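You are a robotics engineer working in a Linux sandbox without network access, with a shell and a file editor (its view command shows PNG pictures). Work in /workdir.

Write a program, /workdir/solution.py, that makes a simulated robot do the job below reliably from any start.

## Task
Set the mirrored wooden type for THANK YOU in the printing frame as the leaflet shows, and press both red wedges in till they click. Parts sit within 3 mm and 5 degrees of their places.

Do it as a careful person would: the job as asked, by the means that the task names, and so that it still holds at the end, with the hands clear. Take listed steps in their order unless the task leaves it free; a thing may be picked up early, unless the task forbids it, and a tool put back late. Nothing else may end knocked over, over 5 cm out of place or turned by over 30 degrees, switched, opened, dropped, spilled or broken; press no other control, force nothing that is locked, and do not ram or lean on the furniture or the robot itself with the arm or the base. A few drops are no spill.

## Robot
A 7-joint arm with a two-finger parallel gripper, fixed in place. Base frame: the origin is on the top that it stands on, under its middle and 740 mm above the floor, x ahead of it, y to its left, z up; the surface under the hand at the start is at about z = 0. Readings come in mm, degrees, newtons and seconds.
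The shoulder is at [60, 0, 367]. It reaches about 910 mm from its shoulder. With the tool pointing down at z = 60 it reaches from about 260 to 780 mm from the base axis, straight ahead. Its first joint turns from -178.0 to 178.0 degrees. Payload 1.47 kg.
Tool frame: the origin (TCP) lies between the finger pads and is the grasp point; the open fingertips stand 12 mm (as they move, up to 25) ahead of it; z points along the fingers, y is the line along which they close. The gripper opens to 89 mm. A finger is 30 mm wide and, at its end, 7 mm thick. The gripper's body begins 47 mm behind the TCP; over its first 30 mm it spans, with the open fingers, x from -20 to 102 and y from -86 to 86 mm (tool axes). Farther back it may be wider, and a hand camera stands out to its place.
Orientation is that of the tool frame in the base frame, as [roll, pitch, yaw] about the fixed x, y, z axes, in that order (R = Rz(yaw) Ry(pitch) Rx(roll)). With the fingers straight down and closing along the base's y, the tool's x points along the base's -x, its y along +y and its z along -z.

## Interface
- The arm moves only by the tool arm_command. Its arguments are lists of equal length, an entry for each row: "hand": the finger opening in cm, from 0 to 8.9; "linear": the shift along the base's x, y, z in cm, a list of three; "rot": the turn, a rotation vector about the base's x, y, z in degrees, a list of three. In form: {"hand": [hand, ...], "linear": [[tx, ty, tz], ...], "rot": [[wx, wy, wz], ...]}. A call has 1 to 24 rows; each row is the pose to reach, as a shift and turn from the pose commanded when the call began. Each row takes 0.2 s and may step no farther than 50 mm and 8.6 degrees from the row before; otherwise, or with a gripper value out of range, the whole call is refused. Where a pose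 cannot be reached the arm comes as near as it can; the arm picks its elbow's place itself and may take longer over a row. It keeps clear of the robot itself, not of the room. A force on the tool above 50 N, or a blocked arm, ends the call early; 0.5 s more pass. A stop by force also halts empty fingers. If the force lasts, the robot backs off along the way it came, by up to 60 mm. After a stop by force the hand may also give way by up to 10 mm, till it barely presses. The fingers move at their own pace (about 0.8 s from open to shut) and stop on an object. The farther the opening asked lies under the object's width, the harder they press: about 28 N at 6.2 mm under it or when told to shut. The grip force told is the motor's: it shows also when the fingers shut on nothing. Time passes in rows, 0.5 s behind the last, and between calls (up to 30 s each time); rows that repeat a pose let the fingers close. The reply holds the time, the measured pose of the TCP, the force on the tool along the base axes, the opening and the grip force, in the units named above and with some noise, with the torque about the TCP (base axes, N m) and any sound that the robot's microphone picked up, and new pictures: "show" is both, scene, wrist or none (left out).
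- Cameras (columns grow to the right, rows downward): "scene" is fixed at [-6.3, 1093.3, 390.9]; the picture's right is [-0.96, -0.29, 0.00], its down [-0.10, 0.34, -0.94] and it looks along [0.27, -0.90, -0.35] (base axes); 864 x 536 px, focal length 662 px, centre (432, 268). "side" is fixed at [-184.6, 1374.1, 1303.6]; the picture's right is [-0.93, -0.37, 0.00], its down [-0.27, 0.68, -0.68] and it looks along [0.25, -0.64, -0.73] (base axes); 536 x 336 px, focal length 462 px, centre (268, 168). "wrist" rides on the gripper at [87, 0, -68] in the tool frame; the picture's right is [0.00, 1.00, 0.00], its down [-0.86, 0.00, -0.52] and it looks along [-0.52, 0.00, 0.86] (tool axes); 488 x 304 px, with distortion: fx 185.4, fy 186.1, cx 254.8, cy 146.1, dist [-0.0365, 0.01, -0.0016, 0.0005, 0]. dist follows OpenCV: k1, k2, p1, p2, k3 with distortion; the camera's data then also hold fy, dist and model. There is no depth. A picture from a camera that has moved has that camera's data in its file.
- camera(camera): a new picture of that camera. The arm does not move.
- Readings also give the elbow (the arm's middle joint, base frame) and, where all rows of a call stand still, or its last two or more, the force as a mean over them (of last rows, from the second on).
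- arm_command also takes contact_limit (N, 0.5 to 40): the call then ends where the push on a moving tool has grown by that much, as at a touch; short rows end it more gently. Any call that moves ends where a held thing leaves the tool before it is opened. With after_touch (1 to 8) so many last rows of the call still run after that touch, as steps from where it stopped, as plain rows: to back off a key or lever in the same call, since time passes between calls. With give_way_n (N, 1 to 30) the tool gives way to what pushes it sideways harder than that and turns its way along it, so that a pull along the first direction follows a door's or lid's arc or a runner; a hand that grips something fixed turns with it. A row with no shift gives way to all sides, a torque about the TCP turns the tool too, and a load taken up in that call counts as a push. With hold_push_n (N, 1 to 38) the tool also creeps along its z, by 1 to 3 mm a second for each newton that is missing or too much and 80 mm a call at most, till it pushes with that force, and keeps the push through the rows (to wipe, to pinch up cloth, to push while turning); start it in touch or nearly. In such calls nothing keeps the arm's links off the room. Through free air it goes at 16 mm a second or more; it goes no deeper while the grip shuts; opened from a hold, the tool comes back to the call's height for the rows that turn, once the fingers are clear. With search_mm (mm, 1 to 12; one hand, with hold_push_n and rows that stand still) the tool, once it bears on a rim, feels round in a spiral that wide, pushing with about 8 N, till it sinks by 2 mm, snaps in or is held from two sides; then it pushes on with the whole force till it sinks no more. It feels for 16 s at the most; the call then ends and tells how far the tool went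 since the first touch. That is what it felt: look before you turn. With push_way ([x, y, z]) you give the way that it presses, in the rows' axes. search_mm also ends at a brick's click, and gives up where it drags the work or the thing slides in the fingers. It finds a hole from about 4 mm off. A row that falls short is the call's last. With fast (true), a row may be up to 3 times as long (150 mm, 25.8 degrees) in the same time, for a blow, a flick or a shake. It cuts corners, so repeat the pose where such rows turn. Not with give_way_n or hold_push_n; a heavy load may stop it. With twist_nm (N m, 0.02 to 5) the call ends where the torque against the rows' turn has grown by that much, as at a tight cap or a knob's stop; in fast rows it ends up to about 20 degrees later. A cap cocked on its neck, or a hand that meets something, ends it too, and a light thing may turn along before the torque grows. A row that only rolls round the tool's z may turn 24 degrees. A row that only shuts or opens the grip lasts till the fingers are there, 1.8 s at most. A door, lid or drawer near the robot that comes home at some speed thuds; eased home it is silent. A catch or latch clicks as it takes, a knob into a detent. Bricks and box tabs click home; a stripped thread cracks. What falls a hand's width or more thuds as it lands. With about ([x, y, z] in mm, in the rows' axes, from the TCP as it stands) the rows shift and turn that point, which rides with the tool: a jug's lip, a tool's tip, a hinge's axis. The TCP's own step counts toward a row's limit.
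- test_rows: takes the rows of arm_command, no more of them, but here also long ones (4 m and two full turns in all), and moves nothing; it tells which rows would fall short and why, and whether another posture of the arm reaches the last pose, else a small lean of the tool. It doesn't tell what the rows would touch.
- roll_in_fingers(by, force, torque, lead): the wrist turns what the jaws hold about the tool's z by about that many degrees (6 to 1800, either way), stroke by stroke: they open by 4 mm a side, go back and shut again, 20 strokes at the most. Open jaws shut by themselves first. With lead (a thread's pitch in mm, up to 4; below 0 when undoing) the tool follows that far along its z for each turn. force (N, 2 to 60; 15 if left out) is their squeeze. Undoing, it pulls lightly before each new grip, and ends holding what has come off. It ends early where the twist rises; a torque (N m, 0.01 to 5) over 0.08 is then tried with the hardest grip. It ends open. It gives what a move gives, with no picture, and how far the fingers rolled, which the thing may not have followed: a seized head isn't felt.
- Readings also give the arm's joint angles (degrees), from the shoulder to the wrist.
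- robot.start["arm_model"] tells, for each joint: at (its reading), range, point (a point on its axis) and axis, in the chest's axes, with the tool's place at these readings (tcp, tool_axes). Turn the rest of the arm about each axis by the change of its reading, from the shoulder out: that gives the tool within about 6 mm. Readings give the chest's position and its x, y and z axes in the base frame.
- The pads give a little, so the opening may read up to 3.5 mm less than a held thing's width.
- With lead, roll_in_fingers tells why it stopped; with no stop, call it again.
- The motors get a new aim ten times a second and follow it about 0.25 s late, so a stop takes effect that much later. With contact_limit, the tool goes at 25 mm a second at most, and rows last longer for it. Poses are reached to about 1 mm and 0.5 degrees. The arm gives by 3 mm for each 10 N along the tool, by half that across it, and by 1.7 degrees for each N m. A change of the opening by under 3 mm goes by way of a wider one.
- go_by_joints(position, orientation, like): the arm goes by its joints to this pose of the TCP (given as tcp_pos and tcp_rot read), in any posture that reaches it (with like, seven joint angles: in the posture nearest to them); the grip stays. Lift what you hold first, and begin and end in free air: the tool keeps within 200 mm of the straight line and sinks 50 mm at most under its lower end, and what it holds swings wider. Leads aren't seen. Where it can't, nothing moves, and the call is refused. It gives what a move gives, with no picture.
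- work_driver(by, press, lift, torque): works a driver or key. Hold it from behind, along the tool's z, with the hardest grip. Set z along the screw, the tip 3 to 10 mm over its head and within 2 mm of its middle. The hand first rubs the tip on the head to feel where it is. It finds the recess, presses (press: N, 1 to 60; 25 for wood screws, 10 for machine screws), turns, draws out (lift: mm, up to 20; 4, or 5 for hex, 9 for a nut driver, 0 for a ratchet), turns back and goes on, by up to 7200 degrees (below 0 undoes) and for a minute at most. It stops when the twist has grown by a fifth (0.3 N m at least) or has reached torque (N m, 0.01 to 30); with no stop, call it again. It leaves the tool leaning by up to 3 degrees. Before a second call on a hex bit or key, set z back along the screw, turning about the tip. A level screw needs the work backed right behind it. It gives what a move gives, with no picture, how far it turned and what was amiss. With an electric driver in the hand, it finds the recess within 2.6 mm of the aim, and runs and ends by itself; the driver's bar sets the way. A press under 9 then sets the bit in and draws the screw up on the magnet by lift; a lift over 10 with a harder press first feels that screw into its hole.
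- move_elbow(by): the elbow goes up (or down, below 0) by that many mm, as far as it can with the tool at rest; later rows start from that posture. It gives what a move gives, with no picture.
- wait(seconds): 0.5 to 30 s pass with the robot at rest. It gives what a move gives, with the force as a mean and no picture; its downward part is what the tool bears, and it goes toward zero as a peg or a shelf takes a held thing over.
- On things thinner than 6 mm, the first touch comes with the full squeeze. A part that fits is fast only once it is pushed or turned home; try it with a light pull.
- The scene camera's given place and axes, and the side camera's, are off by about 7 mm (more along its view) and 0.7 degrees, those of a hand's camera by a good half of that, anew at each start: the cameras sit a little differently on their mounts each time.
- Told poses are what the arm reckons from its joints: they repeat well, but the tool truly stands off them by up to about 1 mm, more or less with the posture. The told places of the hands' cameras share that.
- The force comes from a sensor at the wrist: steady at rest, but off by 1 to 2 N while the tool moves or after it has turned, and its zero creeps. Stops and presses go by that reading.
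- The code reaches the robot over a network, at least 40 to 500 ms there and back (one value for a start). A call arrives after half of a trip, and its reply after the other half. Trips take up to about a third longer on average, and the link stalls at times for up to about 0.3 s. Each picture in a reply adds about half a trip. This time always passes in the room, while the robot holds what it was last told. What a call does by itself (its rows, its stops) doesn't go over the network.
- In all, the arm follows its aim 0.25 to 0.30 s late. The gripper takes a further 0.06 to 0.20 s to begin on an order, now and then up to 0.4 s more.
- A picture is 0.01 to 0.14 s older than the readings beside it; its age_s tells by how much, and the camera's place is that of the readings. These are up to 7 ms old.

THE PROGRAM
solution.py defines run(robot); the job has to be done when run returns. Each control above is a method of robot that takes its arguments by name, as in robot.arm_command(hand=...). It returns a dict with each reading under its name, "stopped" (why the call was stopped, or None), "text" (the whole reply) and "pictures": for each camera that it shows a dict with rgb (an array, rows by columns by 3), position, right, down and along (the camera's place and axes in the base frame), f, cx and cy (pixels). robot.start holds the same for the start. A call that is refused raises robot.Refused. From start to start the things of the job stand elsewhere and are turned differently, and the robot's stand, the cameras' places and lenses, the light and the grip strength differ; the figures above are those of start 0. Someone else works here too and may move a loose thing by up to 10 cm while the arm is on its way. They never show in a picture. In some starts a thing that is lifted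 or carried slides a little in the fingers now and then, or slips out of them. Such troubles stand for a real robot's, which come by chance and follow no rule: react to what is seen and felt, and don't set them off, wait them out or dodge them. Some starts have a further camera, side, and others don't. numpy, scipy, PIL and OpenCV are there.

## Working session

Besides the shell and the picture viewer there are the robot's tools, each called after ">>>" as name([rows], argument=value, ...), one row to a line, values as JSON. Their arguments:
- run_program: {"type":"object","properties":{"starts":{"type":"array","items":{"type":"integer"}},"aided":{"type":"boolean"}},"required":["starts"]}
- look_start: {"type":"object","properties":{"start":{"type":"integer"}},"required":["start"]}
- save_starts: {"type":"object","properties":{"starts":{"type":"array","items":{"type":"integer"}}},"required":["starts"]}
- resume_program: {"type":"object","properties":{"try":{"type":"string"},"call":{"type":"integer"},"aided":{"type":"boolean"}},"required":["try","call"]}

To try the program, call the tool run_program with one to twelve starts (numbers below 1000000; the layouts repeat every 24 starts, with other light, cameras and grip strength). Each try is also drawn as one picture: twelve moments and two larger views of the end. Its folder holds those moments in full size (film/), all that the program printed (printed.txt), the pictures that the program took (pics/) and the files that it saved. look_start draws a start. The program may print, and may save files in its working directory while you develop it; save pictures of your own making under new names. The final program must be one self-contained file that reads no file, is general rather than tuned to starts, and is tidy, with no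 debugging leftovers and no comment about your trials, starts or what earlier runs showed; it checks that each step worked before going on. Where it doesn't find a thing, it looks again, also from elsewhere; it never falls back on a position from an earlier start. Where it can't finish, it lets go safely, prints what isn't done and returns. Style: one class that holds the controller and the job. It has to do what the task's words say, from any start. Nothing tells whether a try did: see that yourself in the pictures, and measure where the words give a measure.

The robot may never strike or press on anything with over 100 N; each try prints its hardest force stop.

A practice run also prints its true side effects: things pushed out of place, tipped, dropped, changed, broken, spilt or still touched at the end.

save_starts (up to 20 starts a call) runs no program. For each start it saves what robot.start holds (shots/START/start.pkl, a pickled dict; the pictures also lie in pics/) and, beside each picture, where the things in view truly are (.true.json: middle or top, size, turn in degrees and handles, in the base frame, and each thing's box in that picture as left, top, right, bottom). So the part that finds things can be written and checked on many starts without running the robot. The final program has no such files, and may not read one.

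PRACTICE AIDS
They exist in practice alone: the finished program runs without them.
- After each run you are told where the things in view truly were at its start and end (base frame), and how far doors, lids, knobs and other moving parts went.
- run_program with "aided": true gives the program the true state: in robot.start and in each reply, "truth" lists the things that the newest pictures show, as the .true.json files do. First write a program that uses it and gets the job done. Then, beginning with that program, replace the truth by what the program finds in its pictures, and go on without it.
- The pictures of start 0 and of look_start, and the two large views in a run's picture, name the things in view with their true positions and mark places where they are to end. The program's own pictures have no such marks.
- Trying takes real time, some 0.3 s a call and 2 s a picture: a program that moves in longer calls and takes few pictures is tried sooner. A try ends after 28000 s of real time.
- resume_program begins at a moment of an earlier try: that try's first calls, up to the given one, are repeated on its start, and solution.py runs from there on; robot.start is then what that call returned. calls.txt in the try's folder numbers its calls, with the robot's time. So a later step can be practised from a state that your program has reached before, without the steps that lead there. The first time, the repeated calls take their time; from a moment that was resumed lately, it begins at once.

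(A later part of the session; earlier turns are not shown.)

```bash
cd /workdir && wc -l src/*.py && cat src/head.py src/job.py
```

```text
   32 src/debug.py
  251 src/head.py
  459 src/job.py
   92 src/move.py
  227 src/plan.py
  462 src/see.py
    4 src/tail.py
 1527 total
"""Sets the mirrored type for THANK YOU in the printing frame and locks both rows.

Lengths are in mm, angles in degrees, and poses are 4 x 4 matrices in the robot's base frame.
A piece's own axes start in the middle of its foot: z is up and y points to the top of its
letter. The frame's x runs along the rows, away from the red bar, and its y to the top row.
"""
from functools import lru_cache
from itertools import islice, product

import cv2
import numpy as np
from numpy.linalg import inv, norm
from scipy.optimize import least_squares
from scipy.spatial.transform import Rotation

# The leaflet's rows, each from the closed end of the frame on. D is the diamond block.
ROWS = ((33.5, "THANK"), (-33.5, "YOUD"))
WEDGE = "wedge"

# The frame and its pieces.
FRAME_X, FRAME_Y, WALL_TOP, FLOOR, ROW_END = 104.7, 68.0, 18.0, 8.0, 90.6
FRAME_BOX = ((-FRAME_X, -FRAME_Y, 0.0), (FRAME_X, FRAME_Y, WALL_TOP))
RED_BAR = (FRAME_BOX[0], (-ROW_END, FRAME_Y, WALL_TOP))
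FRAME_PARTS = [RED_BAR, ((ROW_END, -FRAME_Y, 0.0), FRAME_BOX[1]), (FRAME_BOX[0], (FRAME_X, FRAME_Y, FLOOR)),
               *(((-FRAME_X, near, 0.0), (FRAME_X, far, WALL_TOP))
                 for near, far in ((-FRAME_Y, -54), (-13, 13), (54, FRAME_Y)))]
SIZE = {kind: np.array([width, 40.0, 23.0]) for kind, width in
        dict(T=30, H=33, A=34, N=35, K=32, Y=34, O=36, U=31, D=64, E=29, L=28).items()}
SIZE[WEDGE] = np.array([16.0, 39.0, 21.0])
SHOULDER_Z = 21.0  # the wooden face on which a letter stands
WEDGE_PROFILE = [(-4.75, 0), (4.75, 0), (8, 18), (8, 21), (-8, 21), (-8, 18)]
SYMMETRIC = ("H", "N", "O", "D", WEDGE)

# Outlines of the raised faces as seen from above: counterclockwise, holes clockwise.
GLYPHS = {
    "T": [[(-3.25, -17.5), (3.25, -17.5), (3.25, 11), (12.5, 11), (12.5, 17.5), (-12.5, 17.5),
           (-12.5, 11), (-3.25, 11)]],
    "H": [[(-14, -17.5), (-7.5, -17.5), (-7.5, -3.25), (7.5, -3.25), (7.5, -17.5), (14, -17.5),
           (14, 17.5), (7.5, 17.5), (7.5, 3.25), (-7.5, 3.25), (-7.5, 17.5), (-14, 17.5)]],
    "A": [[(-14.5, -17.5), (-8.6, -17.5), (-5.9, -10), (5.9, -10), (8.6, -17.5), (14.5, -17.5),
           (14.5, -15), (3.7, 17.5), (-3.7, 17.5), (-14.5, -15)],
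          [(-3.6, -3.5), (0, 6.5), (3.6, -3.5)]],
    "N": [[(-15, -17.5), (-8.9, -17.5), (8.5, 4.6), (8.5, -17.5), (15, -17.5), (15, 17.5),
           (8.9, 17.5), (-8.5, -4.6), (-8.5, 17.5), (-15, 17.5)]],
    "K": [[(13.5, 17.5), (7, 17.5), (7, 4.6), (-6.6, 17.5), (-13.5, 17.5), (-13.5, 15.2), (2.3, 0),
           (-13.5, -15.2), (-13.5, -17.5), (-6.6, -17.5), (7, -4.6), (7, -17.5), (13.5, -17.5)]],
    "Y": [[(-3.25, -17.5), (3.25, -17.5), (3.25, -1.3), (14.5, 14.3), (14.5, 17.5), (8.8, 17.5),
           (0, 5.3), (-8.8, 17.5), (-14.5, 17.5), (-14.5, 14.3), (-3.25, -1.3)]],
    "O": [[(-8.5, -17.5), (8.5, -17.5), (15.5, -10.5), (15.5, 10.5), (8.5, 17.5), (-8.5, 17.5),
           (-15.5, 10.5), (-15.5, -10.5)],
          [(-6, -11), (-9, -8), (-9, 8), (-6, 11), (6, 11), (9, 8), (9, -8), (6, -11)]],
    "U": [[(-13, 17.5), (-13, -11), (-6.8, -17.5), (6.8, -17.5), (13, -11), (13, 17.5), (6.5, 17.5),
           (6.5, -8.5), (4, -11), (-4, -11), (-6.5, -8.5), (-6.5, 17.5)]],
    "D": [[(12, 0), (0, 17), (-12, 0), (0, -17)], [(28, 0), (21, 10), (14, 0), (21, -10)],
          [(-14, 0), (-21, 10), (-28, 0), (-21, -10)]],
    "E": [[(-12, -17.5), (12, -17.5), (12, 17.5), (-12, 17.5), (-12, 11), (5.5, 11), (5.5, 3.25),
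           (-8.3, 3.25), (-8.3, -3.25), (5.5, -3.25), (5.5, -11), (-12, -11)]],
    "L": [[(-11.5, -17.5), (11.5, -17.5), (11.5, 17.5), (5, 17.5), (5, -11), (-11.5, -11)]],
}

# The leaflet's stand, from the middle of the sheet's lower edge. Behind it comes the wall.
SHEET_HALF, SHEET_LENGTH, SHEET_LEAN = 210.0, 300.0, 28.0
SHEET_BOX = ((-SHEET_HALF - 20, -10, 0), (SHEET_HALF + 20, 150, SHEET_LENGTH + 15))
WALL_BOX = ((-2000, 180, 0), (2000, 2000, 2000))
CLOSE = 270.0        # a piece seen from nearer than this is known well enough to be grasped
WORK_RADIUS = 560.0  # how far from the frame pieces are looked for

# What the table shows of the frame and of the sheet: colour, x from and to, y from and to, weight.
FRAME_STENCIL = [("red", -106, -89, -64, 64, 1.5), ("forme", -84, 100, -62, 62, 1.0),
                 ("cloth", -100, 100, 80, 100, 0.4), ("cloth", -100, 100, -100, -80, 0.4),
                 ("cloth", 117, 137, -64, 64, 0.4), ("cloth", -137, -117, -64, 64, 0.4)]
SHEET_STENCIL = [("paper", -205, 205, 0, 20, 1.5), ("cloth", -205, 205, -20, 0, 1.5),
                 ("cloth", -270, -212, -15, 10, 0.6), ("cloth", 212, 270, -15, 10, 0.6)]
CLOTH_RGB = np.array([135.0, 156.0, 130.0])
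CELL = 4.0
MAP_X, MAP_Y = np.arange(-400, 1100, CELL), np.arange(-1000, 1100, CELL)

# The robot: boxes are (low corner, high corner).
SHOULDER = np.array([60.0, 0.0, 367.0])
PLATE = ((-135, -132, 62), (136, 217, 101))
COLUMN = ((0, -60, 101), (120, 60, 420))
HAND_BOXES = [((-22, -50, -70), (28, 50, -47)), ((-36, -52, -150), (38, 52, -70)),
              ((-57, -20, -118), (-30, 20, -70)), ((74, -14, -100), (112, 14, -60)),
              ((38, -8, -135), (80, 8, -85)), ((-42, -42, -290), (42, 42, -150))]
CAMERA_AT, CAMERA_AXIS = np.array([87.0, 0.0, -68.0]), np.array([-0.52, 0.0, 0.86])
WRIST_BACK, WRIST_ASIDE, ARM_LENGTH, TWIST_LIMIT = 246.6, 76.0, 642.0, 165.0
OPENINGS, TIP_LEADS = (0, 20, 34, 40, 46, 55, 65, 89), (24.4, 25.4, 24.8, 24.2, 23.5, 22, 20.2, 12.3)
WIDE_OPEN = 88.0
TIP_HEIGHT = 12.0  # of the fingertips over a held piece's foot: they stay above the frame's walls
LIFT = 45.0        # of a carried piece's foot over the table
HOVER = 55.0       # of the hand over a grasp, while it looks


def pose(position=(0, 0, 0), turn=(0, 0, 0)):
    """The pose with this position and rotation vector."""
    matrix = np.eye(4)
    matrix[:3, :3] = cv2.Rodrigues(np.radians(np.array(turn, float)))[0]
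    matrix[:3, 3] = position
    return matrix


def flat(x, y, z=0.0, yaw=0.0):
    """An upright pose."""
    return pose((x, y, z), (0, 0, yaw))


def downward(x, y, z, yaw):
    """A tool pose with the fingers straight down and the camera on the side that yaw names."""
    return flat(x, y, z, yaw) @ np.diag([1.0, -1.0, -1.0, 1.0])


def apply(matrix, points):
    return np.asarray(points, float) @ matrix[:3, :3].T + matrix[:3, 3]


def turn_of(matrix):
    return Rotation.from_matrix(matrix[:3, :3]).as_rotvec(degrees=True)


def raised(matrix, height):
    return pose((0, 0, height)) @ matrix


def backed(tool, distance):
    """A tool pose moved upward, square to the line along which the fingers close."""
    way = (0, 0, 1) - tool[:3, 1] * tool[2, 1]
    return pose(distance * way / norm(way)) @ tool


def apart(first, second):
    """The distance and the angle between two poses."""
    return norm(first[:3, 3] - second[:3, 3]), norm(turn_of(inv(first) @ second))


def yaw_of(matrix):
    return np.degrees(np.arctan2(matrix[1, 0] - matrix[0, 1], matrix[0, 0] + matrix[1, 1]))


def tilt_of(matrix):
    return np.degrees(np.arccos(np.clip(matrix[2, 2], -1, 1)))


def wrap(angle, period=360.0):
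    return (angle + period / 2) % period - period / 2


def corners(box):
    return np.array(list(product(*zip(*box))), float)


def skin(box, spacing):
    """Points spread over the surface of a box."""
    axes = [np.linspace(a, b, int(np.ceil((b - a) / spacing)) + 1) for a, b in zip(*box)]
    points = np.stack(np.meshgrid(*axes), -1).reshape(-1, 3)
    return points[(np.isclose(points, box[0]) | np.isclose(points, box[1])).any(1)]


def box_of(kind):
    x, y, z = SIZE[kind]
    return (-x / 2, -y / 2, 0.0), (x / 2, y / 2, z)


def box_distance(points, where, box):
    """Signed distance of points from a box that stands at the pose where."""
    low, high = np.asarray(box, float)
    out = np.abs(apply(inv(where), points) - (low + high) / 2) - (high - low) / 2
    return norm(np.maximum(out, 0), axis=-1) + np.minimum(out.max(-1), 0)


def solid_of(kind):
    if kind == WEDGE:
        return np.array([(x, y, z) for x, z in WEDGE_PROFILE for y in (-19.5, 19.5)], float)
    return corners(box_of(kind))


@lru_cache(maxsize=None)
def surface_of(kind):
    """The middles of small cells on a piece's faces, from the piece's centre, and their normals."""
    cells = []
    for axis, sign in product(range(3), (1, -1)):
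        ticks = [[sign / 2] if other == axis else (np.arange(count) + 0.5) / count - 0.5
                 for other, count in enumerate(np.round(SIZE[kind] / 3.5))]
        cells += [(SIZE[kind] * cell, sign * np.eye(3)[axis]) for cell in product(*ticks)]
    points, normals = np.moveaxis(np.array(cells), 1, 0)
    middle = SIZE[kind][2] / 2
    if kind == WEDGE:
        half, height = np.transpose(WEDGE_PROFILE[1:4])
        points[:, 0] *= np.interp(points[:, 2] + middle, height, half / half[-1])
    else:
        points[:, 2] = np.minimum(points[:, 2], SHOULDER_Z + normals[:, 2] - middle)
    return points, normals


def centre_of(piece):
    return apply(piece.pose, (0, 0, SIZE[piece.kind][2] / 2))


def polar(point):
    """Distance and bearing of a point from the arm's first axis."""
    x, y = np.subtract(point[:2], SHOULDER[:2])
    return np.hypot(x, y), np.degrees(np.arctan2(y, x))


def from_polar(radius, bearing, z):
    return apply(flat(*SHOULDER[:2], 0, bearing), (radius, 0, z))


def twist_of(tool):
    """The last joint's angle for a tool pose, with the elbow upright."""
    return wrap(polar(tool[:3, 3])[1] - yaw_of(tool @ downward(0, 0, 0, 0)))


def in_reach(tool):
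    wrist = apply(tool, (0, 0, -WRIST_BACK))
    inward = SHOULDER - wrist
    inward -= tool[:3, 2] * (inward @ tool[:3, 2])
    span = norm(wrist + WRIST_ASIDE * inward / norm(inward) - SHOULDER)
    return span < ARM_LENGTH and abs(twist_of(tool)) < TWIST_LIMIT


def tip_lead(opening):
    return np.interp(opening, OPENINGS, TIP_LEADS)


def finger_boxes(opening):
    """Fingertip, finger and linkage of both sides, in the tool's frame."""
    inner, tip = opening / 2, tip_lead(opening)
    one = [((-15, inner, tip - 16), (15, inner + 7.5, tip)),
           ((-15, inner, tip - 45), (15, inner + 13, tip - 16)),
           ((-18, inner + 3, tip - 62), (18, inner + 24, tip - 42)),
           ((-18, inner + 15, -90), (18, 64 + opening / 4, tip - 58))]
    return one + [((a[0], -b[1], a[2]), (b[0], -a[1], b[2])) for a, b in one]


@lru_cache(maxsize=None)
def hand_skin(opening):
    return np.concatenate([skin(box, 8) for box in finger_boxes(opening)[::4]]
                          + [skin(box, 18) for box in finger_boxes(opening) + HAND_BOXES])


class Record:
    """A few named values."""

    def __init__(self, **values):
        self.__dict__.update(values)


class Setback(Exception):
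    """A step did not work."""


class Typesetter:
    """Finds the frame and the pieces, and sets them in the leaflet's order."""

    def __init__(self, robot):
        self.robot = robot
        self.shapes, self.templates = self.make_shapes(), self.make_templates()
        self.mount, self.tint = np.eye(4), CLOTH_RGB
        self.frame = self.sheet = self.wall = self.held = None
        self.astray = None  # the kind of the piece in work, from its pick until it is set or found again
        self.slots = self.make_slots()
        self.loose, self.leads, self.searched, self.views = [], [], [], []
        self.heard, self.knocks = "", 0
        self.note(robot.start)
        self.aim, self.opening = self.tool, min(self.width, WIDE_OPEN)

    # ------------------------------------------------------------------ the job

    @staticmethod
    def make_slots():
        """The places in the frame, in the order of the work."""
        letters, wedges = [], []
        for y, kinds in ROWS:
            edge = ROW_END
            for kind in kinds:
                letters.append((kind, edge - SIZE[kind][0] / 2, y))
                edge -= SIZE[kind][0]
            wedges.append((WEDGE, (edge - ROW_END) / 2, y))
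        return [Record(kind=kind, place=flat(x, y, FLOOR), filled=False) for kind, x, y in letters + wedges]

    def run(self):
        letters, wedges = self.slots[:-2], self.slots[-2:]
        try:
            self.survey()
            for again in (False, True, True):
                for slot in letters:
                    if not slot.filled:
                        self.astray = slot.kind if again else None
                        self.fill(slot)
                if self.check_forme(letters):
                    break
            else:
                raise Setback("the rows are not as the leaflet shows")
            for slot in wedges:
                self.fill(slot)
            if not self.check_forme(self.slots):
                raise Setback("a piece has left its place")
            print("THANK YOU is set and both wedges have clicked.")
        except (Setback, self.robot.Refused) as trouble:
            missing = ", ".join(slot.kind for slot in self.slots if not slot.filled)
            print(f"Not done: {trouble}. Still to set: {missing or 'nothing'}.")
        self.withdraw()

    def fill(self, slot):
        """Brings a piece into its slot, by way of the table where it has to be taken up anew."""
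        troubles = []
        for _ in range(16):
            try:
                if self.astray:
                    self.recover()
                plan = self.fetch(slot)
                if plan.put is None:
                    return self.insert(slot)
                self.put_down(plan.put)
            except Setback as trouble:
                print(f"{slot.kind}: {trouble}.")
                troubles.append(str(trouble))
                if self.knocks > 2 or troubles.count(str(trouble)) > 4:
                    break
        raise Setback(f"{slot.kind} could not be set")

    def fetch(self, slot):
        """Looks at the piece for a slot from just above it, and picks it up."""
        self.straighten_arm()
        for _ in range(6):
            piece = self.locate(slot.kind)
            plan = self.plan_setting(piece, slot) or self.plan_staging(piece, slot)
            if plan is None:
                self.forget(piece)
                raise Setback("no grasp reaches the piece")
            distance, angle = apart(self.tool, backed(plan.pick, HOVER))
            if piece.range < CLOSE and distance < 20 and angle < 25:
                self.pick_up(plan)
                return plan
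            self.travel(backed(plan.pick, HOVER), plan.opening)
            self.take_stock(self.look())
            if piece in self.loose and piece.range >= CLOSE:
                self.forget(piece)
        raise Setback("the piece is not where it was seen")

    def pick_up(self, plan):
        piece = plan.piece
        debug('pick', piece.kind, centre_of(piece), yaw_of(piece.pose), 'tilt', tilt_of(piece.pose), piece.match, 'open', plan.opening, 'twist', twist_of(plan.pick), 'z', plan.pick[:3, 2] * 100, 'stage', plan.put is not None and plan.up)
< truncated lines 353-452 >
...held is None and self.opening < self.width - 2:
            self.set_fingers(min(self.width + 10, WIDE_OPEN))
        if self.aim[2, 3] < 80:
            self.move(backed(self.aim, 80 - self.aim[2, 3]))
        if self.held is not None:
            self.put_aside()
        self.searched = []
        self.leads.append(apply(self.tool, (0, 0, 20)))
        self.take_stock(self.look())

    def check_slot(self, slot, view):
        """Whether a slot holds its piece; if this picture leaves a doubt, others are taken."""
        for twist in (None, -70, 70):
            if twist is not None:
                view = self.look_at((self.frame @ slot.place)[:3, 3], 180, twist)
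            if view is not None and self.follow_frame(view, (slot.kind, self.frame @ slot.place)):
                if self.sits_right(view, slot):
                    return True
        return False

    def check_forme(self, slots):
        """Looks at the pieces in these slots once more; tells whether all sit right."""
        view = self.look_at(self.frame[:3, 3], 200)
        for slot in slots:
            slot.filled = self.check_slot(slot, view)
        return all(slot.filled for slot in slots)

    def withdraw(self):
        """Lets go of what is held, on the table, and takes the hand away."""
        try:
            if self.held is not None:
                self.recover()
            self.move(raised(self.aim, max(200 - self.aim[2, 3], 0)))
        except (Setback, self.robot.Refused) as trouble:
            print(f"The hand could not be taken away: {trouble}.")

    # ------------------------------------------------------------------ knowing where things are

    def survey(self):
        """Finds the frame and the leaflet, and looks at the frame from all sides."""
        views = [self.read_picture(picture, name == "wrist")
                 for name, picture in self.robot.start["pictures"].items()]
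        x, y, _ = self.tool[:3, 3]
        for twist in (90, 0, -90, -150, 150, 0):
            sheet, sheet_score = self.find_on_table(views, SHEET_STENCIL, 0)
            frame, score = self.find_on_table(views, FRAME_STENCIL, 15)
            debug('survey', frame[:2, 3], yaw_of(frame), score, sheet[:2, 3], yaw_of(sheet), sheet_score)
            if score > 0.33 and sheet_score > 0.4:
                self.place_furniture(frame, sheet)
                self.straighten_arm()
                if self.calibrate(views):
                    return
            self.move(raised(self.aim, max(380 - self.aim[2, 3], 0)))
            self.move(downward(x, y, 380, polar((x, y))[1] - twist))
            views.append(self.look())
        raise Setback("the printing frame and its leaflet were not found")

    def place_furniture(self, frame, sheet):
        self.frame, self.sheet = frame, sheet
        self.wall = flat(*sheet[:3, 3], yaw_of(sheet) + np.clip(wrap(yaw_of(frame) - yaw_of(sheet)), -8, 8))

    def calibrate(self, views):
        """Measures how the hand camera sits on its mount, then the frame and the pieces round it."""
        first, side = len(self.views), np.sign(twist_of(self.aim)) or 1
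        stations = [(130, 330, 30), (50, 230, -30), (-40, 320, -30), (-120, 250, 30),
                    (-80, 300, 150), (0, 300, 100), (0, 300, -100), (80, 300, -150)]
        for count, (twist, distance, along) in enumerate(stations, 1):
            self.look_at(apply(self.frame, (along, 0, 0)), distance, side * twist)
            if count >= 4 and self.fit_mount(self.views[first:]) >= 6:
                break
        close = self.views[first:]
        views += close
        self.fit_mount(close)
        for view in views:
            view.hidden = self.hand_mask(view)
        frame, _ = self.find_on_table(close, FRAME_STENCIL, 15, self.frame)
        frame, share = self.fit(close, "frame", frame, (20, 20, 0, 0, 0, 3), (12, 6, 3, 1.5))
        debug('calibrated', frame[:2, 3], yaw_of(frame), share, self.mount[:3, 3], turn_of(self.mount))
        if share < 0.5:
            return False
        self.place_furniture(frame, self.find_on_table(views, SHEET_STENCIL, 0, self.sheet)[0])
        for view in views:
            self.take_stock(view)
        return True

    def locate(self, kind):
        """The best known loose piece of a kind; looks round for it if none is known."""
        around = [apply(self.frame @ flat(0, 0, 0, yaw), (320, 0, 0)) for yaw in range(0, 360, 36)]
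        around = [self.frame[:3, 3]] + [point for point in around if self.in_work_area(point)]
        doubtful = [centre_of(piece) for piece in self.loose if piece.range >= CLOSE]
        asked = False
        for _ in range(40):
            known = [piece for piece in self.loose if piece.kind == kind]
            if known and self.astray != WEDGE:
                return max(known, key=lambda piece: piece.examined + piece.match
                           - apart(piece.pose, self.tool)[0] / 2000)
            if not self.leads and not asked:
                asked = True
                self.take_stock(self.look("scene"))
            points = self.leads or doubtful or around
            if not points:
                break
            point = points.pop(np.argmin([2 * norm(point - self.tool[:3, 3]) + norm(point - self.frame[:3, 3])
                                          for point in points]))
            debug('search', kind, point, len(self.leads), len(doubtful), len(around))
            view = self.look_at(point, 320 if points is around else 220)
            self.searched.append(point)
            if view is not None:
                self.take_stock(view)
                for stray in self.strays(view, kind == WEDGE):
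                    if self.astray and not self.has_found(kind) and norm(stray[:2] - point[:2]) < 60:
                        self.examine(kind, stray)
        self.astray = kind
        raise Setback("the piece was not found")

    def has_found(self, kind):
        return kind != WEDGE and any(piece.kind == kind and piece.range < CLOSE for piece in self.loose)

    def examine(self, kind, point):
        """Looks at an unknown thing from four sides, to see if it is this piece and how it lies."""
        views = []
        for twist in np.array([135, 45, -45, -135]) * (np.sign(twist_of(self.aim)) or 1):
            view = self.look_at(point, 240, twist, np.array([-0.7, 0.0, 0.7]))
            if view is not None:
                views.append(view)
                self.take_stock(view)
                if self.has_found(kind):
                    return
        if len(views) > 1:
            where, quality = self.find_pose(kind, views, point)
            debug('examined', kind, point, 'views', len(self.views), len(views), '->', apply(where, (0, 0, SIZE[kind][2] / 2)), 'up', where[2, :3] * 100, 'yaw', yaw_of(where), 'q', quality, keep(self, kind, views, point))
            if quality > 0.4:
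                if tilt_of(where) < 7 and abs(where[2, 3]) < 3:
                    where = flat(*where[:2, 3], 0, yaw_of(where))
                self.loose.append(Record(kind=kind, pose=where, match=quality, range=0.0, examined=True))
                self.astray = None

    def forget(self, piece):
        self.loose.remove(piece)
        self.leads.append(centre_of(piece))
        if piece.examined:
            self.astray = piece.kind

    def in_work_area(self, point):
        return (norm(point - self.frame[:3, 3]) < WORK_RADIUS and polar(point)[0] < 920
                and all(box_distance(point + (0, 0, 70), where, box) > 0 for where, box in
                        ((np.eye(4), PLATE), (self.sheet_face(), SHEET_BOX), (self.wall, WALL_BOX))))

    def look(self, camera="wrist"):
        reply = self.robot.camera(camera=camera)
        view = self.read_picture(reply["pictures"][camera], camera == "wrist")
        if view.on_hand:
            self.views.append(view)
        return view

    def look_at(self, point, distance, twist=None, sight=CAMERA_AXIS):
        """A picture of a place on the table, with about this twist of the wrist; None if there is no way."""
        twist = twist_of(self.aim) if twist is None else twist
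        twists = sorted(range(-150, 151, 30), key=lambda other: abs(other - twist))
        for lean, further, turn in product((0, 30), (0, 80), [twist] + twists):
            tool = flat(0, 0, 0, polar(point)[1]) @ pose(turn=(0, -lean, 0)) @ downward(0, 0, 0, -turn)
            tool[:3, 3] = (*point[:2], 0) - apply(tool, CAMERA_AT + (distance + further) * sight)
            if polar(tool[:3, 3])[0] > 230 and in_reach(tool) and self.clearance(tool, WIDE_OPEN) > 15:
                self.travel(tool, WIDE_OPEN)
                return self.look()
        return None

    def set_pieces(self):
        return [(slot.kind, self.frame @ slot.place) for slot in self.slots if slot.filled]

    def loose_pieces(self):
        return [(piece.kind, piece.pose) for piece in self.loose]

    def take_stock(self, view):
        """Brings the loose pieces, and the leads to unknown ones, up to date with a picture."""
        if view.on_hand:
            for piece in [piece for piece in self.loose if self.is_gone(view, piece)]:
                self.forget(piece)
            ignore = (self.off_table_mask(view) | self.without(view, self.set_pieces()).hidden
                      | self.cover(view, [apply(self.frame, corners(FRAME_BOX))], 1))
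            # One picture doesn't tell whether a wedge that has been handled still stands upright.
            wedges = self.find_wedges(view, ignore) if self.astray != WEDGE else []
            for piece in self.find_letters(view, ignore) + wedges:
                piece.range, piece.examined = apart(piece.pose, self.camera(view))[0], False
                rivals = [old for old in self.loose if norm(centre_of(old) - centre_of(piece)) < 22]
                if self.in_work_area(centre_of(piece)) and all(
                        piece.range < max(old.range, CLOSE) and not old.examined for old in rivals):
                    self.loose = [old for old in self.loose if old not in rivals] + [piece]
                    piece.view = view  # debug(
        leads = self.leads + [point for point in self.strays(view, False) + self.strays(view, True)
                              if all(norm(point[:2] - old[:2]) > 40 for old in self.searched)]
        known, self.leads = [centre_of(piece) for piece in self.loose], []
        for point in reversed(leads):
            if all(norm(point[:2] - other[:2]) > 25 for other in known + self.leads):
                self.leads.append(point)
        debug('  stock', ' '.join(f'{p.kind[0]}({p.pose[0,3]:.0f},{p.pose[1,3]:.0f},{p.match:.2f})' for p in self.loose if getattr(p, 'view', 0) is view), len(self.loose), 'leads', [tuple(int(a) for a in p[:2]) for p in self.leads])

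    def known_mask(self, view, red):
        """The pixels of the known things that are red, or else of those that are wooden."""
        solids = [apply(where, solid_of(kind)) for kind, where in self.set_pieces() + self.loose_pieces()
                  if (kind == WEDGE) == red]
        return self.cover(view, solids + [apply(self.frame, corners(RED_BAR))] * red, 2)

    def strays(self, view, red):
        """Places where a picture shows something red, or else wooden, that is not known."""
        frame = self.cover(view, [apply(self.frame, corners(FRAME_BOX))], 1 if view.on_hand else 12)
        ignore = self.off_table_mask(view) | self.known_mask(view, red) | frame * (not view.on_hand)
        beside = ~(ignore | frame | self.known_mask(view, not red))
        found = []
        for point, patch in self.blobs(view, view.colour["red" if red else "wood"] & ~ignore, 12):
            ring = cv2.dilate(patch.astype(np.uint8), np.ones((15, 15), np.uint8)).astype(bool) & ~patch & beside
            if self.in_work_area(point) and (
                    (patch & frame).any() or (view.colour["cloth"] & ring).sum() > 0.5 * ring.sum()):
                found.append(point)
        return found

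    def share_of(self, view, colour, points):
        return self.sample(view.colour[colour], self.project(view, points)[None]).mean()

    def is_gone(self, view, piece):
        core = 0.6 * surface_of(piece.kind)[0] @ piece.pose[:3, :3].T + centre_of(piece)
        return self.share_of(view, "cloth", core) > 0.65

    def follow_frame(self, view, *others):
        """Measures the frame anew, past its pieces and these others; tells whether it has stayed."""
        bare = self.without(view, self.set_pieces() + self.loose_pieces() + list(others))
        frame, share = self.fit([bare], "frame", self.frame, (2, 2, 0.7, 0, 0, 1))
        debug('  frame', (inv(self.frame) @ frame)[:3, 3], yaw_of(inv(self.frame) @ frame), share)
        if share > 0.5:
            self.frame = flat(*frame[:2, 3], 0, yaw_of(frame))
            return True
        self.move(raised(self.aim, max(220 - self.aim[2, 3], 0)))
        views = [self.look(), self.look("scene")]
        frame, _ = self.find_on_table(views, FRAME_STENCIL, 15)
        frame, share = self.fit(views[:1], "frame", frame, (20, 20, 0, 0, 0, 3), (12, 6, 3, 1.5))
        if share < 0.5:
            raise Setback("the frame is not where it was")
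        self.frame = frame
        return False

    def follow_grip(self, view):
        """Measures how the held piece sits between the fingers."""
        kind, expected = self.held.kind, view.tool @ self.held.grip
        best, best_share = None, 0.0
        slides = product((0, -4, 4), (0, -4, -8, 4), (0, -10, 10, -20, 20))
        for x, z, pitch in sorted(slides, key=lambda slide: norm(slide * np.array([1, 1, 0.4]))):
            guess = expected @ pose((x, 0, z + TIP_HEIGHT), (0, pitch, 0)) @ pose((0, 0, -TIP_HEIGHT))
            where, share = self.fit([view], kind, guess, (3, 1, 3, 0, 6, 1), (3, 2, 1.5))
            if share > best_share + 0.03 and apart(where, guess)[0] < 5:
                best, best_share = where, share
            if best_share > 0.72:
                break
        if best is not None: debug('  grip', (inv(expected) @ best)[:3, 3], turn_of(inv(expected) @ best), best_share, (x, z, pitch))
        if best_share < 0.5:
            raise Setback("the piece has slid in the fingers")
        self.held.grip = inv(view.tool) @ best

    def sits_right(self, view, slot):
        seat = self.frame @ slot.place
        if slot.kind == WEDGE:
            top = apply(seat, skin(box_of(WEDGE), 6) * (0.7, 0.7, 0) + (0, 0, SIZE[WEDGE][2]))
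            debug('  sits', slot.kind, self.share_of(view, "red", top))
            return self.share_of(view, "red", top) > 0.85
        where, _ = self.fit([view], slot.kind, seat, (3, 3, 0, 0, 0, 4), (4, 2, 1.5))
        distance, angle = apart(seat, where)
        debug('  sits', slot.kind, (inv(seat) @ where)[:2, 3], angle, self.likeness(view, slot.kind, where))
        return self.likeness(view, slot.kind, where) > 0.75 and distance < 2.4 and angle < 3.5
```

```bash
cd /workdir && cat src/plan.py src/move.py
```

```text
    # ------------------------------------------------------------------ planning

    def things_on_table(self, but=None):
        """Poses and boxes of the frame's parts and of the pieces, but for one."""
        pieces = self.set_pieces() + [(piece.kind, piece.pose) for piece in self.loose if piece is not but]
        return [(self.frame, box) for box in FRAME_PARTS] + [(where, box_of(kind)) for kind, where in pieces]

    def obstacles(self, but=None):
        """Poses and boxes of all that the hand must keep clear of."""
        things = [(np.eye(4), np.array(PLATE) + [[-4], [4]]), (np.eye(4), COLUMN)]
        if self.frame is not None:
            things += [(self.sheet_face(), SHEET_BOX), (self.wall, WALL_BOX)] + self.things_on_table(but)
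        return things

    def clearance(self, tool, opening, load=None, but=None):
        """How near the hand, with any load, comes to anything: 20 at the most."""
        points = hand_skin(round(opening))
        if load is not None:
            points = np.concatenate([points, apply(load.grip, skin(box_of(load.kind), 10))])
        points = apply(tool, points)
        room, low, high = min(20.0, points[:, 2].min()), points.min(0) - 20, points.max(0) + 20
        for where, box in self.obstacles(but):
            bounds = apply(where, corners(box))
            if (bounds.max(0) > low).all() and (bounds.min(0) < high).all():
                near = points[points[:, 2] < bounds[:, 2].max() + 20]
                room = box_distance(near, where, box).min(initial=room)
        return room

    def best_opening(self, pick, width):
        """The opening that leaves the fingers the most room round a piece, and that room."""
        openings = [min(width + extra, WIDE_OPEN) for extra in (16, 10, 26)]
        rooms = [min(self.clearance(backed(pick, up), opening) for up in (0, 15, HOVER)) for opening in openings]
        best = np.argmax(np.minimum(rooms, 6))
        return openings[best], rooms[best]

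    def setting_grasps(self, piece, slot):
        """Upright grasps across a piece's length, with which it can go straight into its slot."""
        width, length, _ = SIZE[piece.kind]
        seat, plans = self.frame @ slot.place, []
        flips = (0, 180) if piece.kind in SYMMETRIC else (0,)
        for flip, side in product(flips if tilt_of(piece.pose) < 5 else (), (180, 0)):
            hold = downward(min(0, width / 2 - 18), 0, TIP_HEIGHT + tip_lead(length), side)
            pick, put = piece.pose @ flat(0, 0, 0, flip) @ hold, seat @ hold
            if in_reach(pick) and in_reach(put) and self.clearance(raised(put, 20), length + 10, but=piece) > 5:
                opening, room = self.best_opening(pick, length)
                turning = abs(twist_of(pick) - twist_of(self.aim)) + abs(twist_of(put) - twist_of(pick))
                strain = max(abs(twist_of(pick)), abs(twist_of(put)), 130) - 130
                if room > 1.2 and self.clearance(pick, length, but=piece) > 0.8:
                    plans.append(Record(piece=piece, pick=pick, grip=inv(hold), opening=opening, width=length,
                                        put=None, cost=turning / 100 + strain / 10 + (side == 0) - min(room, 6)))
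        return sorted(plans, key=lambda plan: plan.cost)

    def plan_setting(self, piece, slot):
        plans = self.setting_grasps(piece, slot)
        return next((plan for plan in plans if self.arm_reaches(plan.pick, plan.opening)), None)

    def plan_staging(self, piece, slot):
        """A grasp and a free spot from which the piece is easier to take: upright if that can be done."""
        spots, (x, y, z) = self.free_spots(centre_of(piece)), np.eye(3)
        for ups in [(z,)] + [(x, -x, y, -y), (-z,)] * int(tilt_of(piece.pose) > 20):
            plans = islice(self.any_grasps(piece, ups), 60)
            for plan in islice((plan for plan in plans if self.arm_reaches(plan.pick, plan.opening)), 5):
                plan.put = self.plan_put(plan, spots, slot)
                if plan.put is not None:
                    return plan
        return None

    def any_grasps(self, piece, ups):
        """Grasps of a piece as it lies that let it be stood with one of these of its axes up."""
        def effort(option):
            axis, _, lean, skew, tip = option
            return abs(lean) + 1.5 * abs(skew) + 2.5 * abs(tip) + 30 * (piece.kind == WEDGE and axis == 0)

        centre, slack = centre_of(piece), (0, 15, -15)
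        options = product(range(3), (1, -1), range(-35, 61, 5), slack, slack)
        for axis, sign, lean, skew, tip in sorted(options, key=effort):
            across = sign * piece.pose[:3, axis]
            if abs(across[2]) > 0.75:
                continue
            side = np.cross(across, (0, 0, -1)) / np.hypot(*across[:2])
            square = pose(centre)
            square[:3, :3] = np.stack([side, across, np.cross(side, across)], 1)
            square = square @ pose(turn=(0, lean, 0)) @ pose((0, 0, -tip_lead(SIZE[piece.kind][axis])))
            amiss = flat(*centre, skew) @ pose(turn=tip * side) @ pose(-centre)
            for up in ups:
                if self.leans_to_stand(piece.kind, inv(square) @ piece.pose, up) and in_reach(amiss @ square):
                    plan = self.fit_fingers(piece, square, amiss, axis, up)
                    if plan is not None:
                        yield plan

    @staticmethod
    def leans_to_stand(kind, grip, up):
        """The tool's lean at which a held piece stands with this axis up, and its lean for letting go.

        A piece may be let go on an edge from which it is sure to settle. None if the hand can't lean so far.
        """
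        x, y, z = grip[:3, :3] @ up
        lean, settling = np.degrees(np.arctan2(x, -z)), 22 if up[2] and kind != WEDGE else 8
        eased = lean - np.clip(lean - np.clip(lean, -20, 45), -settling, settling)
        return (lean, eased) if abs(y) < 0.3 and -31 < eased < 53 else None

    def fit_fingers(self, piece, square, amiss, axis, up):
        """Shifts a grasp until the fingers have room, both now and when the piece is stood down."""
        width, height = SIZE[piece.kind][axis], SIZE[piece.kind][2]
        if self.clearance(backed(amiss @ square, 14), width + 10, but=piece) < -4:
            return None
        points, normals = surface_of(piece.kind)
        face = points[normals[:, axis] > 0] + (0, 0, height / 2)
        for lift, aside in sorted(product((0, 3, 6, 10, 14), (0, 5, -5, 11, -11)), key=norm):
            tool = backed(square, lift) @ pose((aside, 0, 0))
            pick, grip = amiss @ tool, inv(tool) @ piece.pose
            x, _, z = apply(grip, face).T
            put = self.standing(piece.kind, grip, np.zeros(3), 0, self.leans_to_stand(piece.kind, grip, up)[1])
            if (((np.abs(x) < 15) & (z < tip_lead(width))).mean() > 0.25
                    and apply(put, hand_skin(round(width)))[:, 2].min() > 3.5
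                    and self.clearance(pick, width, but=piece) > 1.5 and in_reach(pick)):
                opening, room = self.best_opening(pick, width)
                if room > 2:
                    return Record(piece=piece, pick=pick, grip=grip, opening=opening, width=width, up=up)
        return None

    @staticmethod
    def standing(kind, grip, point, twist, lean):
        """The tool pose, with this twist and lean, at which a held piece touches the table at a point."""
        tool = downward(0, 0, 0, polar(point)[1] - twist) @ pose(turn=(0, lean, 0))
        solid = apply(tool @ grip, solid_of(kind))
        return pose(point - np.r_[solid.mean(0)[:2], solid[:, 2].min()]) @ tool

    def plan_put(self, plan, spots, slot=None):
        """A tool pose that stands a grasped piece on a spot; with a slot, one that helps on the way there."""
        kind, before, refusals = plan.piece.kind, twist_of(plan.pick), 0
        lean, eased = self.leans_to_stand(kind, plan.grip, plan.up) or (0, 0)
        twists = sorted(range(-150, 151, 15), key=lambda twist: abs(twist - before) + abs(twist * eased) / 25)
        for point, twist in product(spots, twists):
            put = self.standing(kind, plan.grip, point, twist, eased)
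            stood = Record(kind=kind, pose=self.standing(kind, plan.grip, point, twist, lean) @ plan.grip)
            if (in_reach(put) and self.clearance(put, min(plan.width + 16, WIDE_OPEN), but=plan.piece) > 3
                    and (slot is None or self.is_handy(stood, slot))):
                if self.arm_reaches(put, plan.width):
                    return put
                refusals += 1
                if refusals > 8:
                    break
        return None

    def is_handy(self, piece, slot):
        """Whether a piece that stands like this can be set, or else be rolled toward or away from the base."""
        if tilt_of(piece.pose) < 45:
            return bool(self.setting_grasps(piece, slot))
        x, y, _ = centre_of(piece)
        radius, bearing = polar((x, y))
        outward = (flat(0, 0, 0, -bearing) @ piece.pose)[0, 2 if tilt_of(piece.pose) < 135 else 0]
        return abs(outward) > 0.94 and 400 < radius < 570 and all(
            self.clearance(downward(x, y, 45, bearing) @ pose(turn=(0, lean, 0)), 60) > 5 for lean in (-25, 50))

    def free_spots(self, near):
        """Points on the bare table, first those that are near and not across the frame."""
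        def way(point):
            over_frame = box_distance(np.linspace(near, point, 12) * (1, 1, 0), self.frame, FRAME_BOX) < 1
            return norm(point - near) + 0.3 * norm(point - self.frame[:3, 3]) + 30 * over_frame.sum()

        bearing = polar(self.frame[:3, 3])[1]
        points = [from_polar(radius, bearing + np.degrees(aside / radius), 0)
                  for radius in range(330, 671, 42) for aside in range(-420, 421, 42)]
        return list(islice(filter(self.is_bare, sorted(points, key=way)), 25))

    def is_bare(self, point):
        """Whether there is room for a piece and the fingers here, as the pictures last showed it."""
        if not self.in_work_area(point) or any(
                box_distance(point + (0, 0, 10), where, box) < 55 for where, box in self.obstacles()):
            return False
        x, y = np.meshgrid(*[np.linspace(-38, 38, 8)] * 2)
        patch, bare = point + np.stack([x, y, 0 * x], -1), np.zeros(x.shape, bool)
        for view in self.views:
            pixels = self.project(view, patch)
            shown = self.sample(view.hidden, pixels, 1.0) < 0.5
            bare[shown] = self.sample(view.colour["cloth"], pixels)[shown] > 0.5
        return bare.mean() > 0.95

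    @staticmethod
    def swing(start, goal, step):
        """Tool poses from start to goal that go round the base and keep the wrist off its stop."""
        (r0, b0), (r1, b1) = polar(start[:3, 3]), polar(goal[:3, 3])
        turn = (b1 - twist_of(goal)) - (b0 - twist_of(start))
        if apart(start, goal)[1] < 10:
            turn = wrap(turn)
        lean = turn_of(flat(0, 0, 0, -turn) @ goal @ inv(start))
        length = norm([r1 - r0, max(r0, r1) * np.radians(b1 - b0), goal[2, 3] - start[2, 3]])
        count = int(np.ceil(max(length / step, (abs(turn) + norm(lean)) / 7.5, 1)))
        path = []
        for share in np.arange(1, count + 1) / count:
            tool = flat(0, 0, 0, turn * share) @ pose(turn=lean * share) @ start
            tool[:3, 3] = from_polar(*(np.array([r0, b0, start[2, 3]]) * (1 - share)
                                       + np.array([r1, b1, goal[2, 3]]) * share))
            path.append(tool)
        return path

    def route(self, goal, opening):
        """The lowest way to a tool pose that touches nothing, or None."""
        def room(tool):
            return self.clearance(tool, opening, self.held)

        needed = min(8, room(self.aim) - 1, room(goal) - 1)
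        for height, nearest, farthest in ((0, 240, 680), (0, 330, 560), (170, 330, 560), (340, 330, 560)):
            stops = []
            for tool in (self.aim, goal):
                radius, bearing = polar(tool[:3, 3])
                stops.append(tool.copy())
                stops[-1][:3, 3] = from_polar(np.clip(radius, nearest, farthest), bearing, max(tool[2, 3], height))
            stops = [self.aim, goal] if not height and apart(self.aim, goal)[0] < 80 and nearest < 300 else [
                self.aim, *stops, goal]
            path = [tool for a, b in zip(stops, stops[1:]) if max(apart(a, b)) > 1e-3
                    for tool in self.swing(a, b, 30 if self.held else 45)] or [goal]
            if all(room(tool) >= needed for tool in path):
                return path
        return None

    def arm_reaches(self, tool, opening):
        """Asks the robot whether it can follow the way to a tool pose."""
        path = self.route(backed(tool, HOVER), opening)
        if path is None:
            return False
        path = path[::-1][::len(path) // 20 + 1][::-1] + [tool]
        text = self.robot.test_rows(**self.rows(path, opening))["text"]
        if "every row" not in text: debug('  test', tool[:3, 3], twist_of(tool), text[:200])
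        return "fall short" not in text

    # ------------------------------------------------------------------ moving

    def note(self, reply):
        """Takes over the readings of a reply."""
        self.tool = pose(reply["tcp_pos"])
        self.tool[:3, :3] = Rotation.from_euler("xyz", reply["tcp_rot"], degrees=True).as_matrix()
        self.width, self.joints = reply["gripper_width"], reply["joint angles"]
        self.force = np.array(reply["force"])
        self.heard += str(reply.get("heard", ""))
        self.reply = reply

    def rows(self, path, opening):
        turns = [np.zeros(3)]
        for tool in path:
            short = turn_of(tool @ inv(self.aim))
            long = short * (1 - 360 / max(norm(short), 1e-6))
            turns.append(long if norm(long - turns[-1]) < norm(short - turns[-1]) else short)
        return dict(hand=[float(opening) / 10] * len(path), rot=np.array(turns[1:]).tolist(),
                    linear=[((tool[:3, 3] - self.aim[:3, 3]) / 10).tolist() for tool in path])

    def follow(self, path, **options):
        """Sends the arm along tool poses; tells whether a touch stopped it."""
        for first in range(0, len(path), 22):
            part, before = path[first:first + 22], self.aim
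            reply = self.robot.arm_command(**self.rows(part, self.opening), **options)
            self.note(reply)
            stopped = reply["stopped"] or ("out of reach" if "out of reach" in reply["text"] else "")
            touched = "as much as was asked" in stopped
            self.aim = part[-1]
            if touched:
                way = self.aim[:3, 3] - before[:3, 3]
                self.aim = pose(way * ((self.tool[:3, 3] - self.aim[:3, 3]) @ way) / (way @ way)) @ self.aim
            elif stopped:
                self.aim = self.tool
            if stopped and not touched or 'heard' in reply: debug('  !!', reply['text'].replace('\n', '; '))
            if self.held is not None and (self.width < self.held.width - 5 or "left the tool" in stopped):
                self.held = None
                self.leads.append((before[:3, 3] + 2 * self.tool[:3, 3]) / 3)
                raise Setback("the piece slipped out of the fingers")
            if stopped and not touched:
                self.knocks += "reach" not in stopped
                raise Setback(f"the arm was stopped ({stopped})")
            if touched:
                return True
        return False

    def move(self, goal, opening=None):
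        """Goes straight to a tool pose, through free air."""
        self.glide(self.swing(self.aim, goal, 25), opening)

    def travel(self, goal, opening=None):
        """Goes to a tool pose round whatever is in the way."""
        path = self.route(goal, self.width if opening is None else opening)
        if path is None:
            raise Setback("there is no free way for the hand")
        self.glide(path, opening)

    def glide(self, path, opening):
        if opening is not None:
            self.opening = opening
        self.follow(path + path[-1:])
        # In free air the readings tell how far the reckoned aim has drifted from the robot's own.
        error = inv(self.aim) @ self.tool
        self.aim = self.aim @ pose(0.3 * error[:3, 3], 0.3 * turn_of(error))

    def feel(self, goal, limit, step):
        """Goes to a tool pose in short steps; tells whether a touch stopped it."""
        return self.follow(self.swing(self.aim, goal, step), contact_limit=limit)

    def set_fingers(self, opening):
        self.opening = max(opening, 0)
        self.follow([self.aim] * 2)

    def straighten_arm(self):
        """Brings the elbow upright, high over the table, if the posture has strayed from that."""
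        if max(abs(self.joints[2]), abs(self.joints[4]), abs(self.joints[6] - twist_of(self.tool))) < 40 and abs(
                self.joints[6]) < TWIST_LIMIT + 5:
            return
        debug('straighten', self.joints)
        radius, bearing = polar(self.frame[:3, 3])
        twist = np.clip(wrap(self.joints[6]), -140, 140)
        above = downward(*from_polar(np.clip(radius, 380, 520), bearing, 370), bearing - twist)
        self.travel(above)
        try:
            self.note(self.robot.go_by_joints(position=above[:3, 3].tolist(),
                                              orientation=[180.0, 0.0, float(wrap(bearing - twist))],
                                              like=[float(bearing), 0, 0, 120, 0, 60, float(twist)]))
        except self.robot.Refused as refusal:
            print(f"The arm keeps its posture: {refusal}.")
        self.aim = self.tool
        debug('   ->', self.joints)
```

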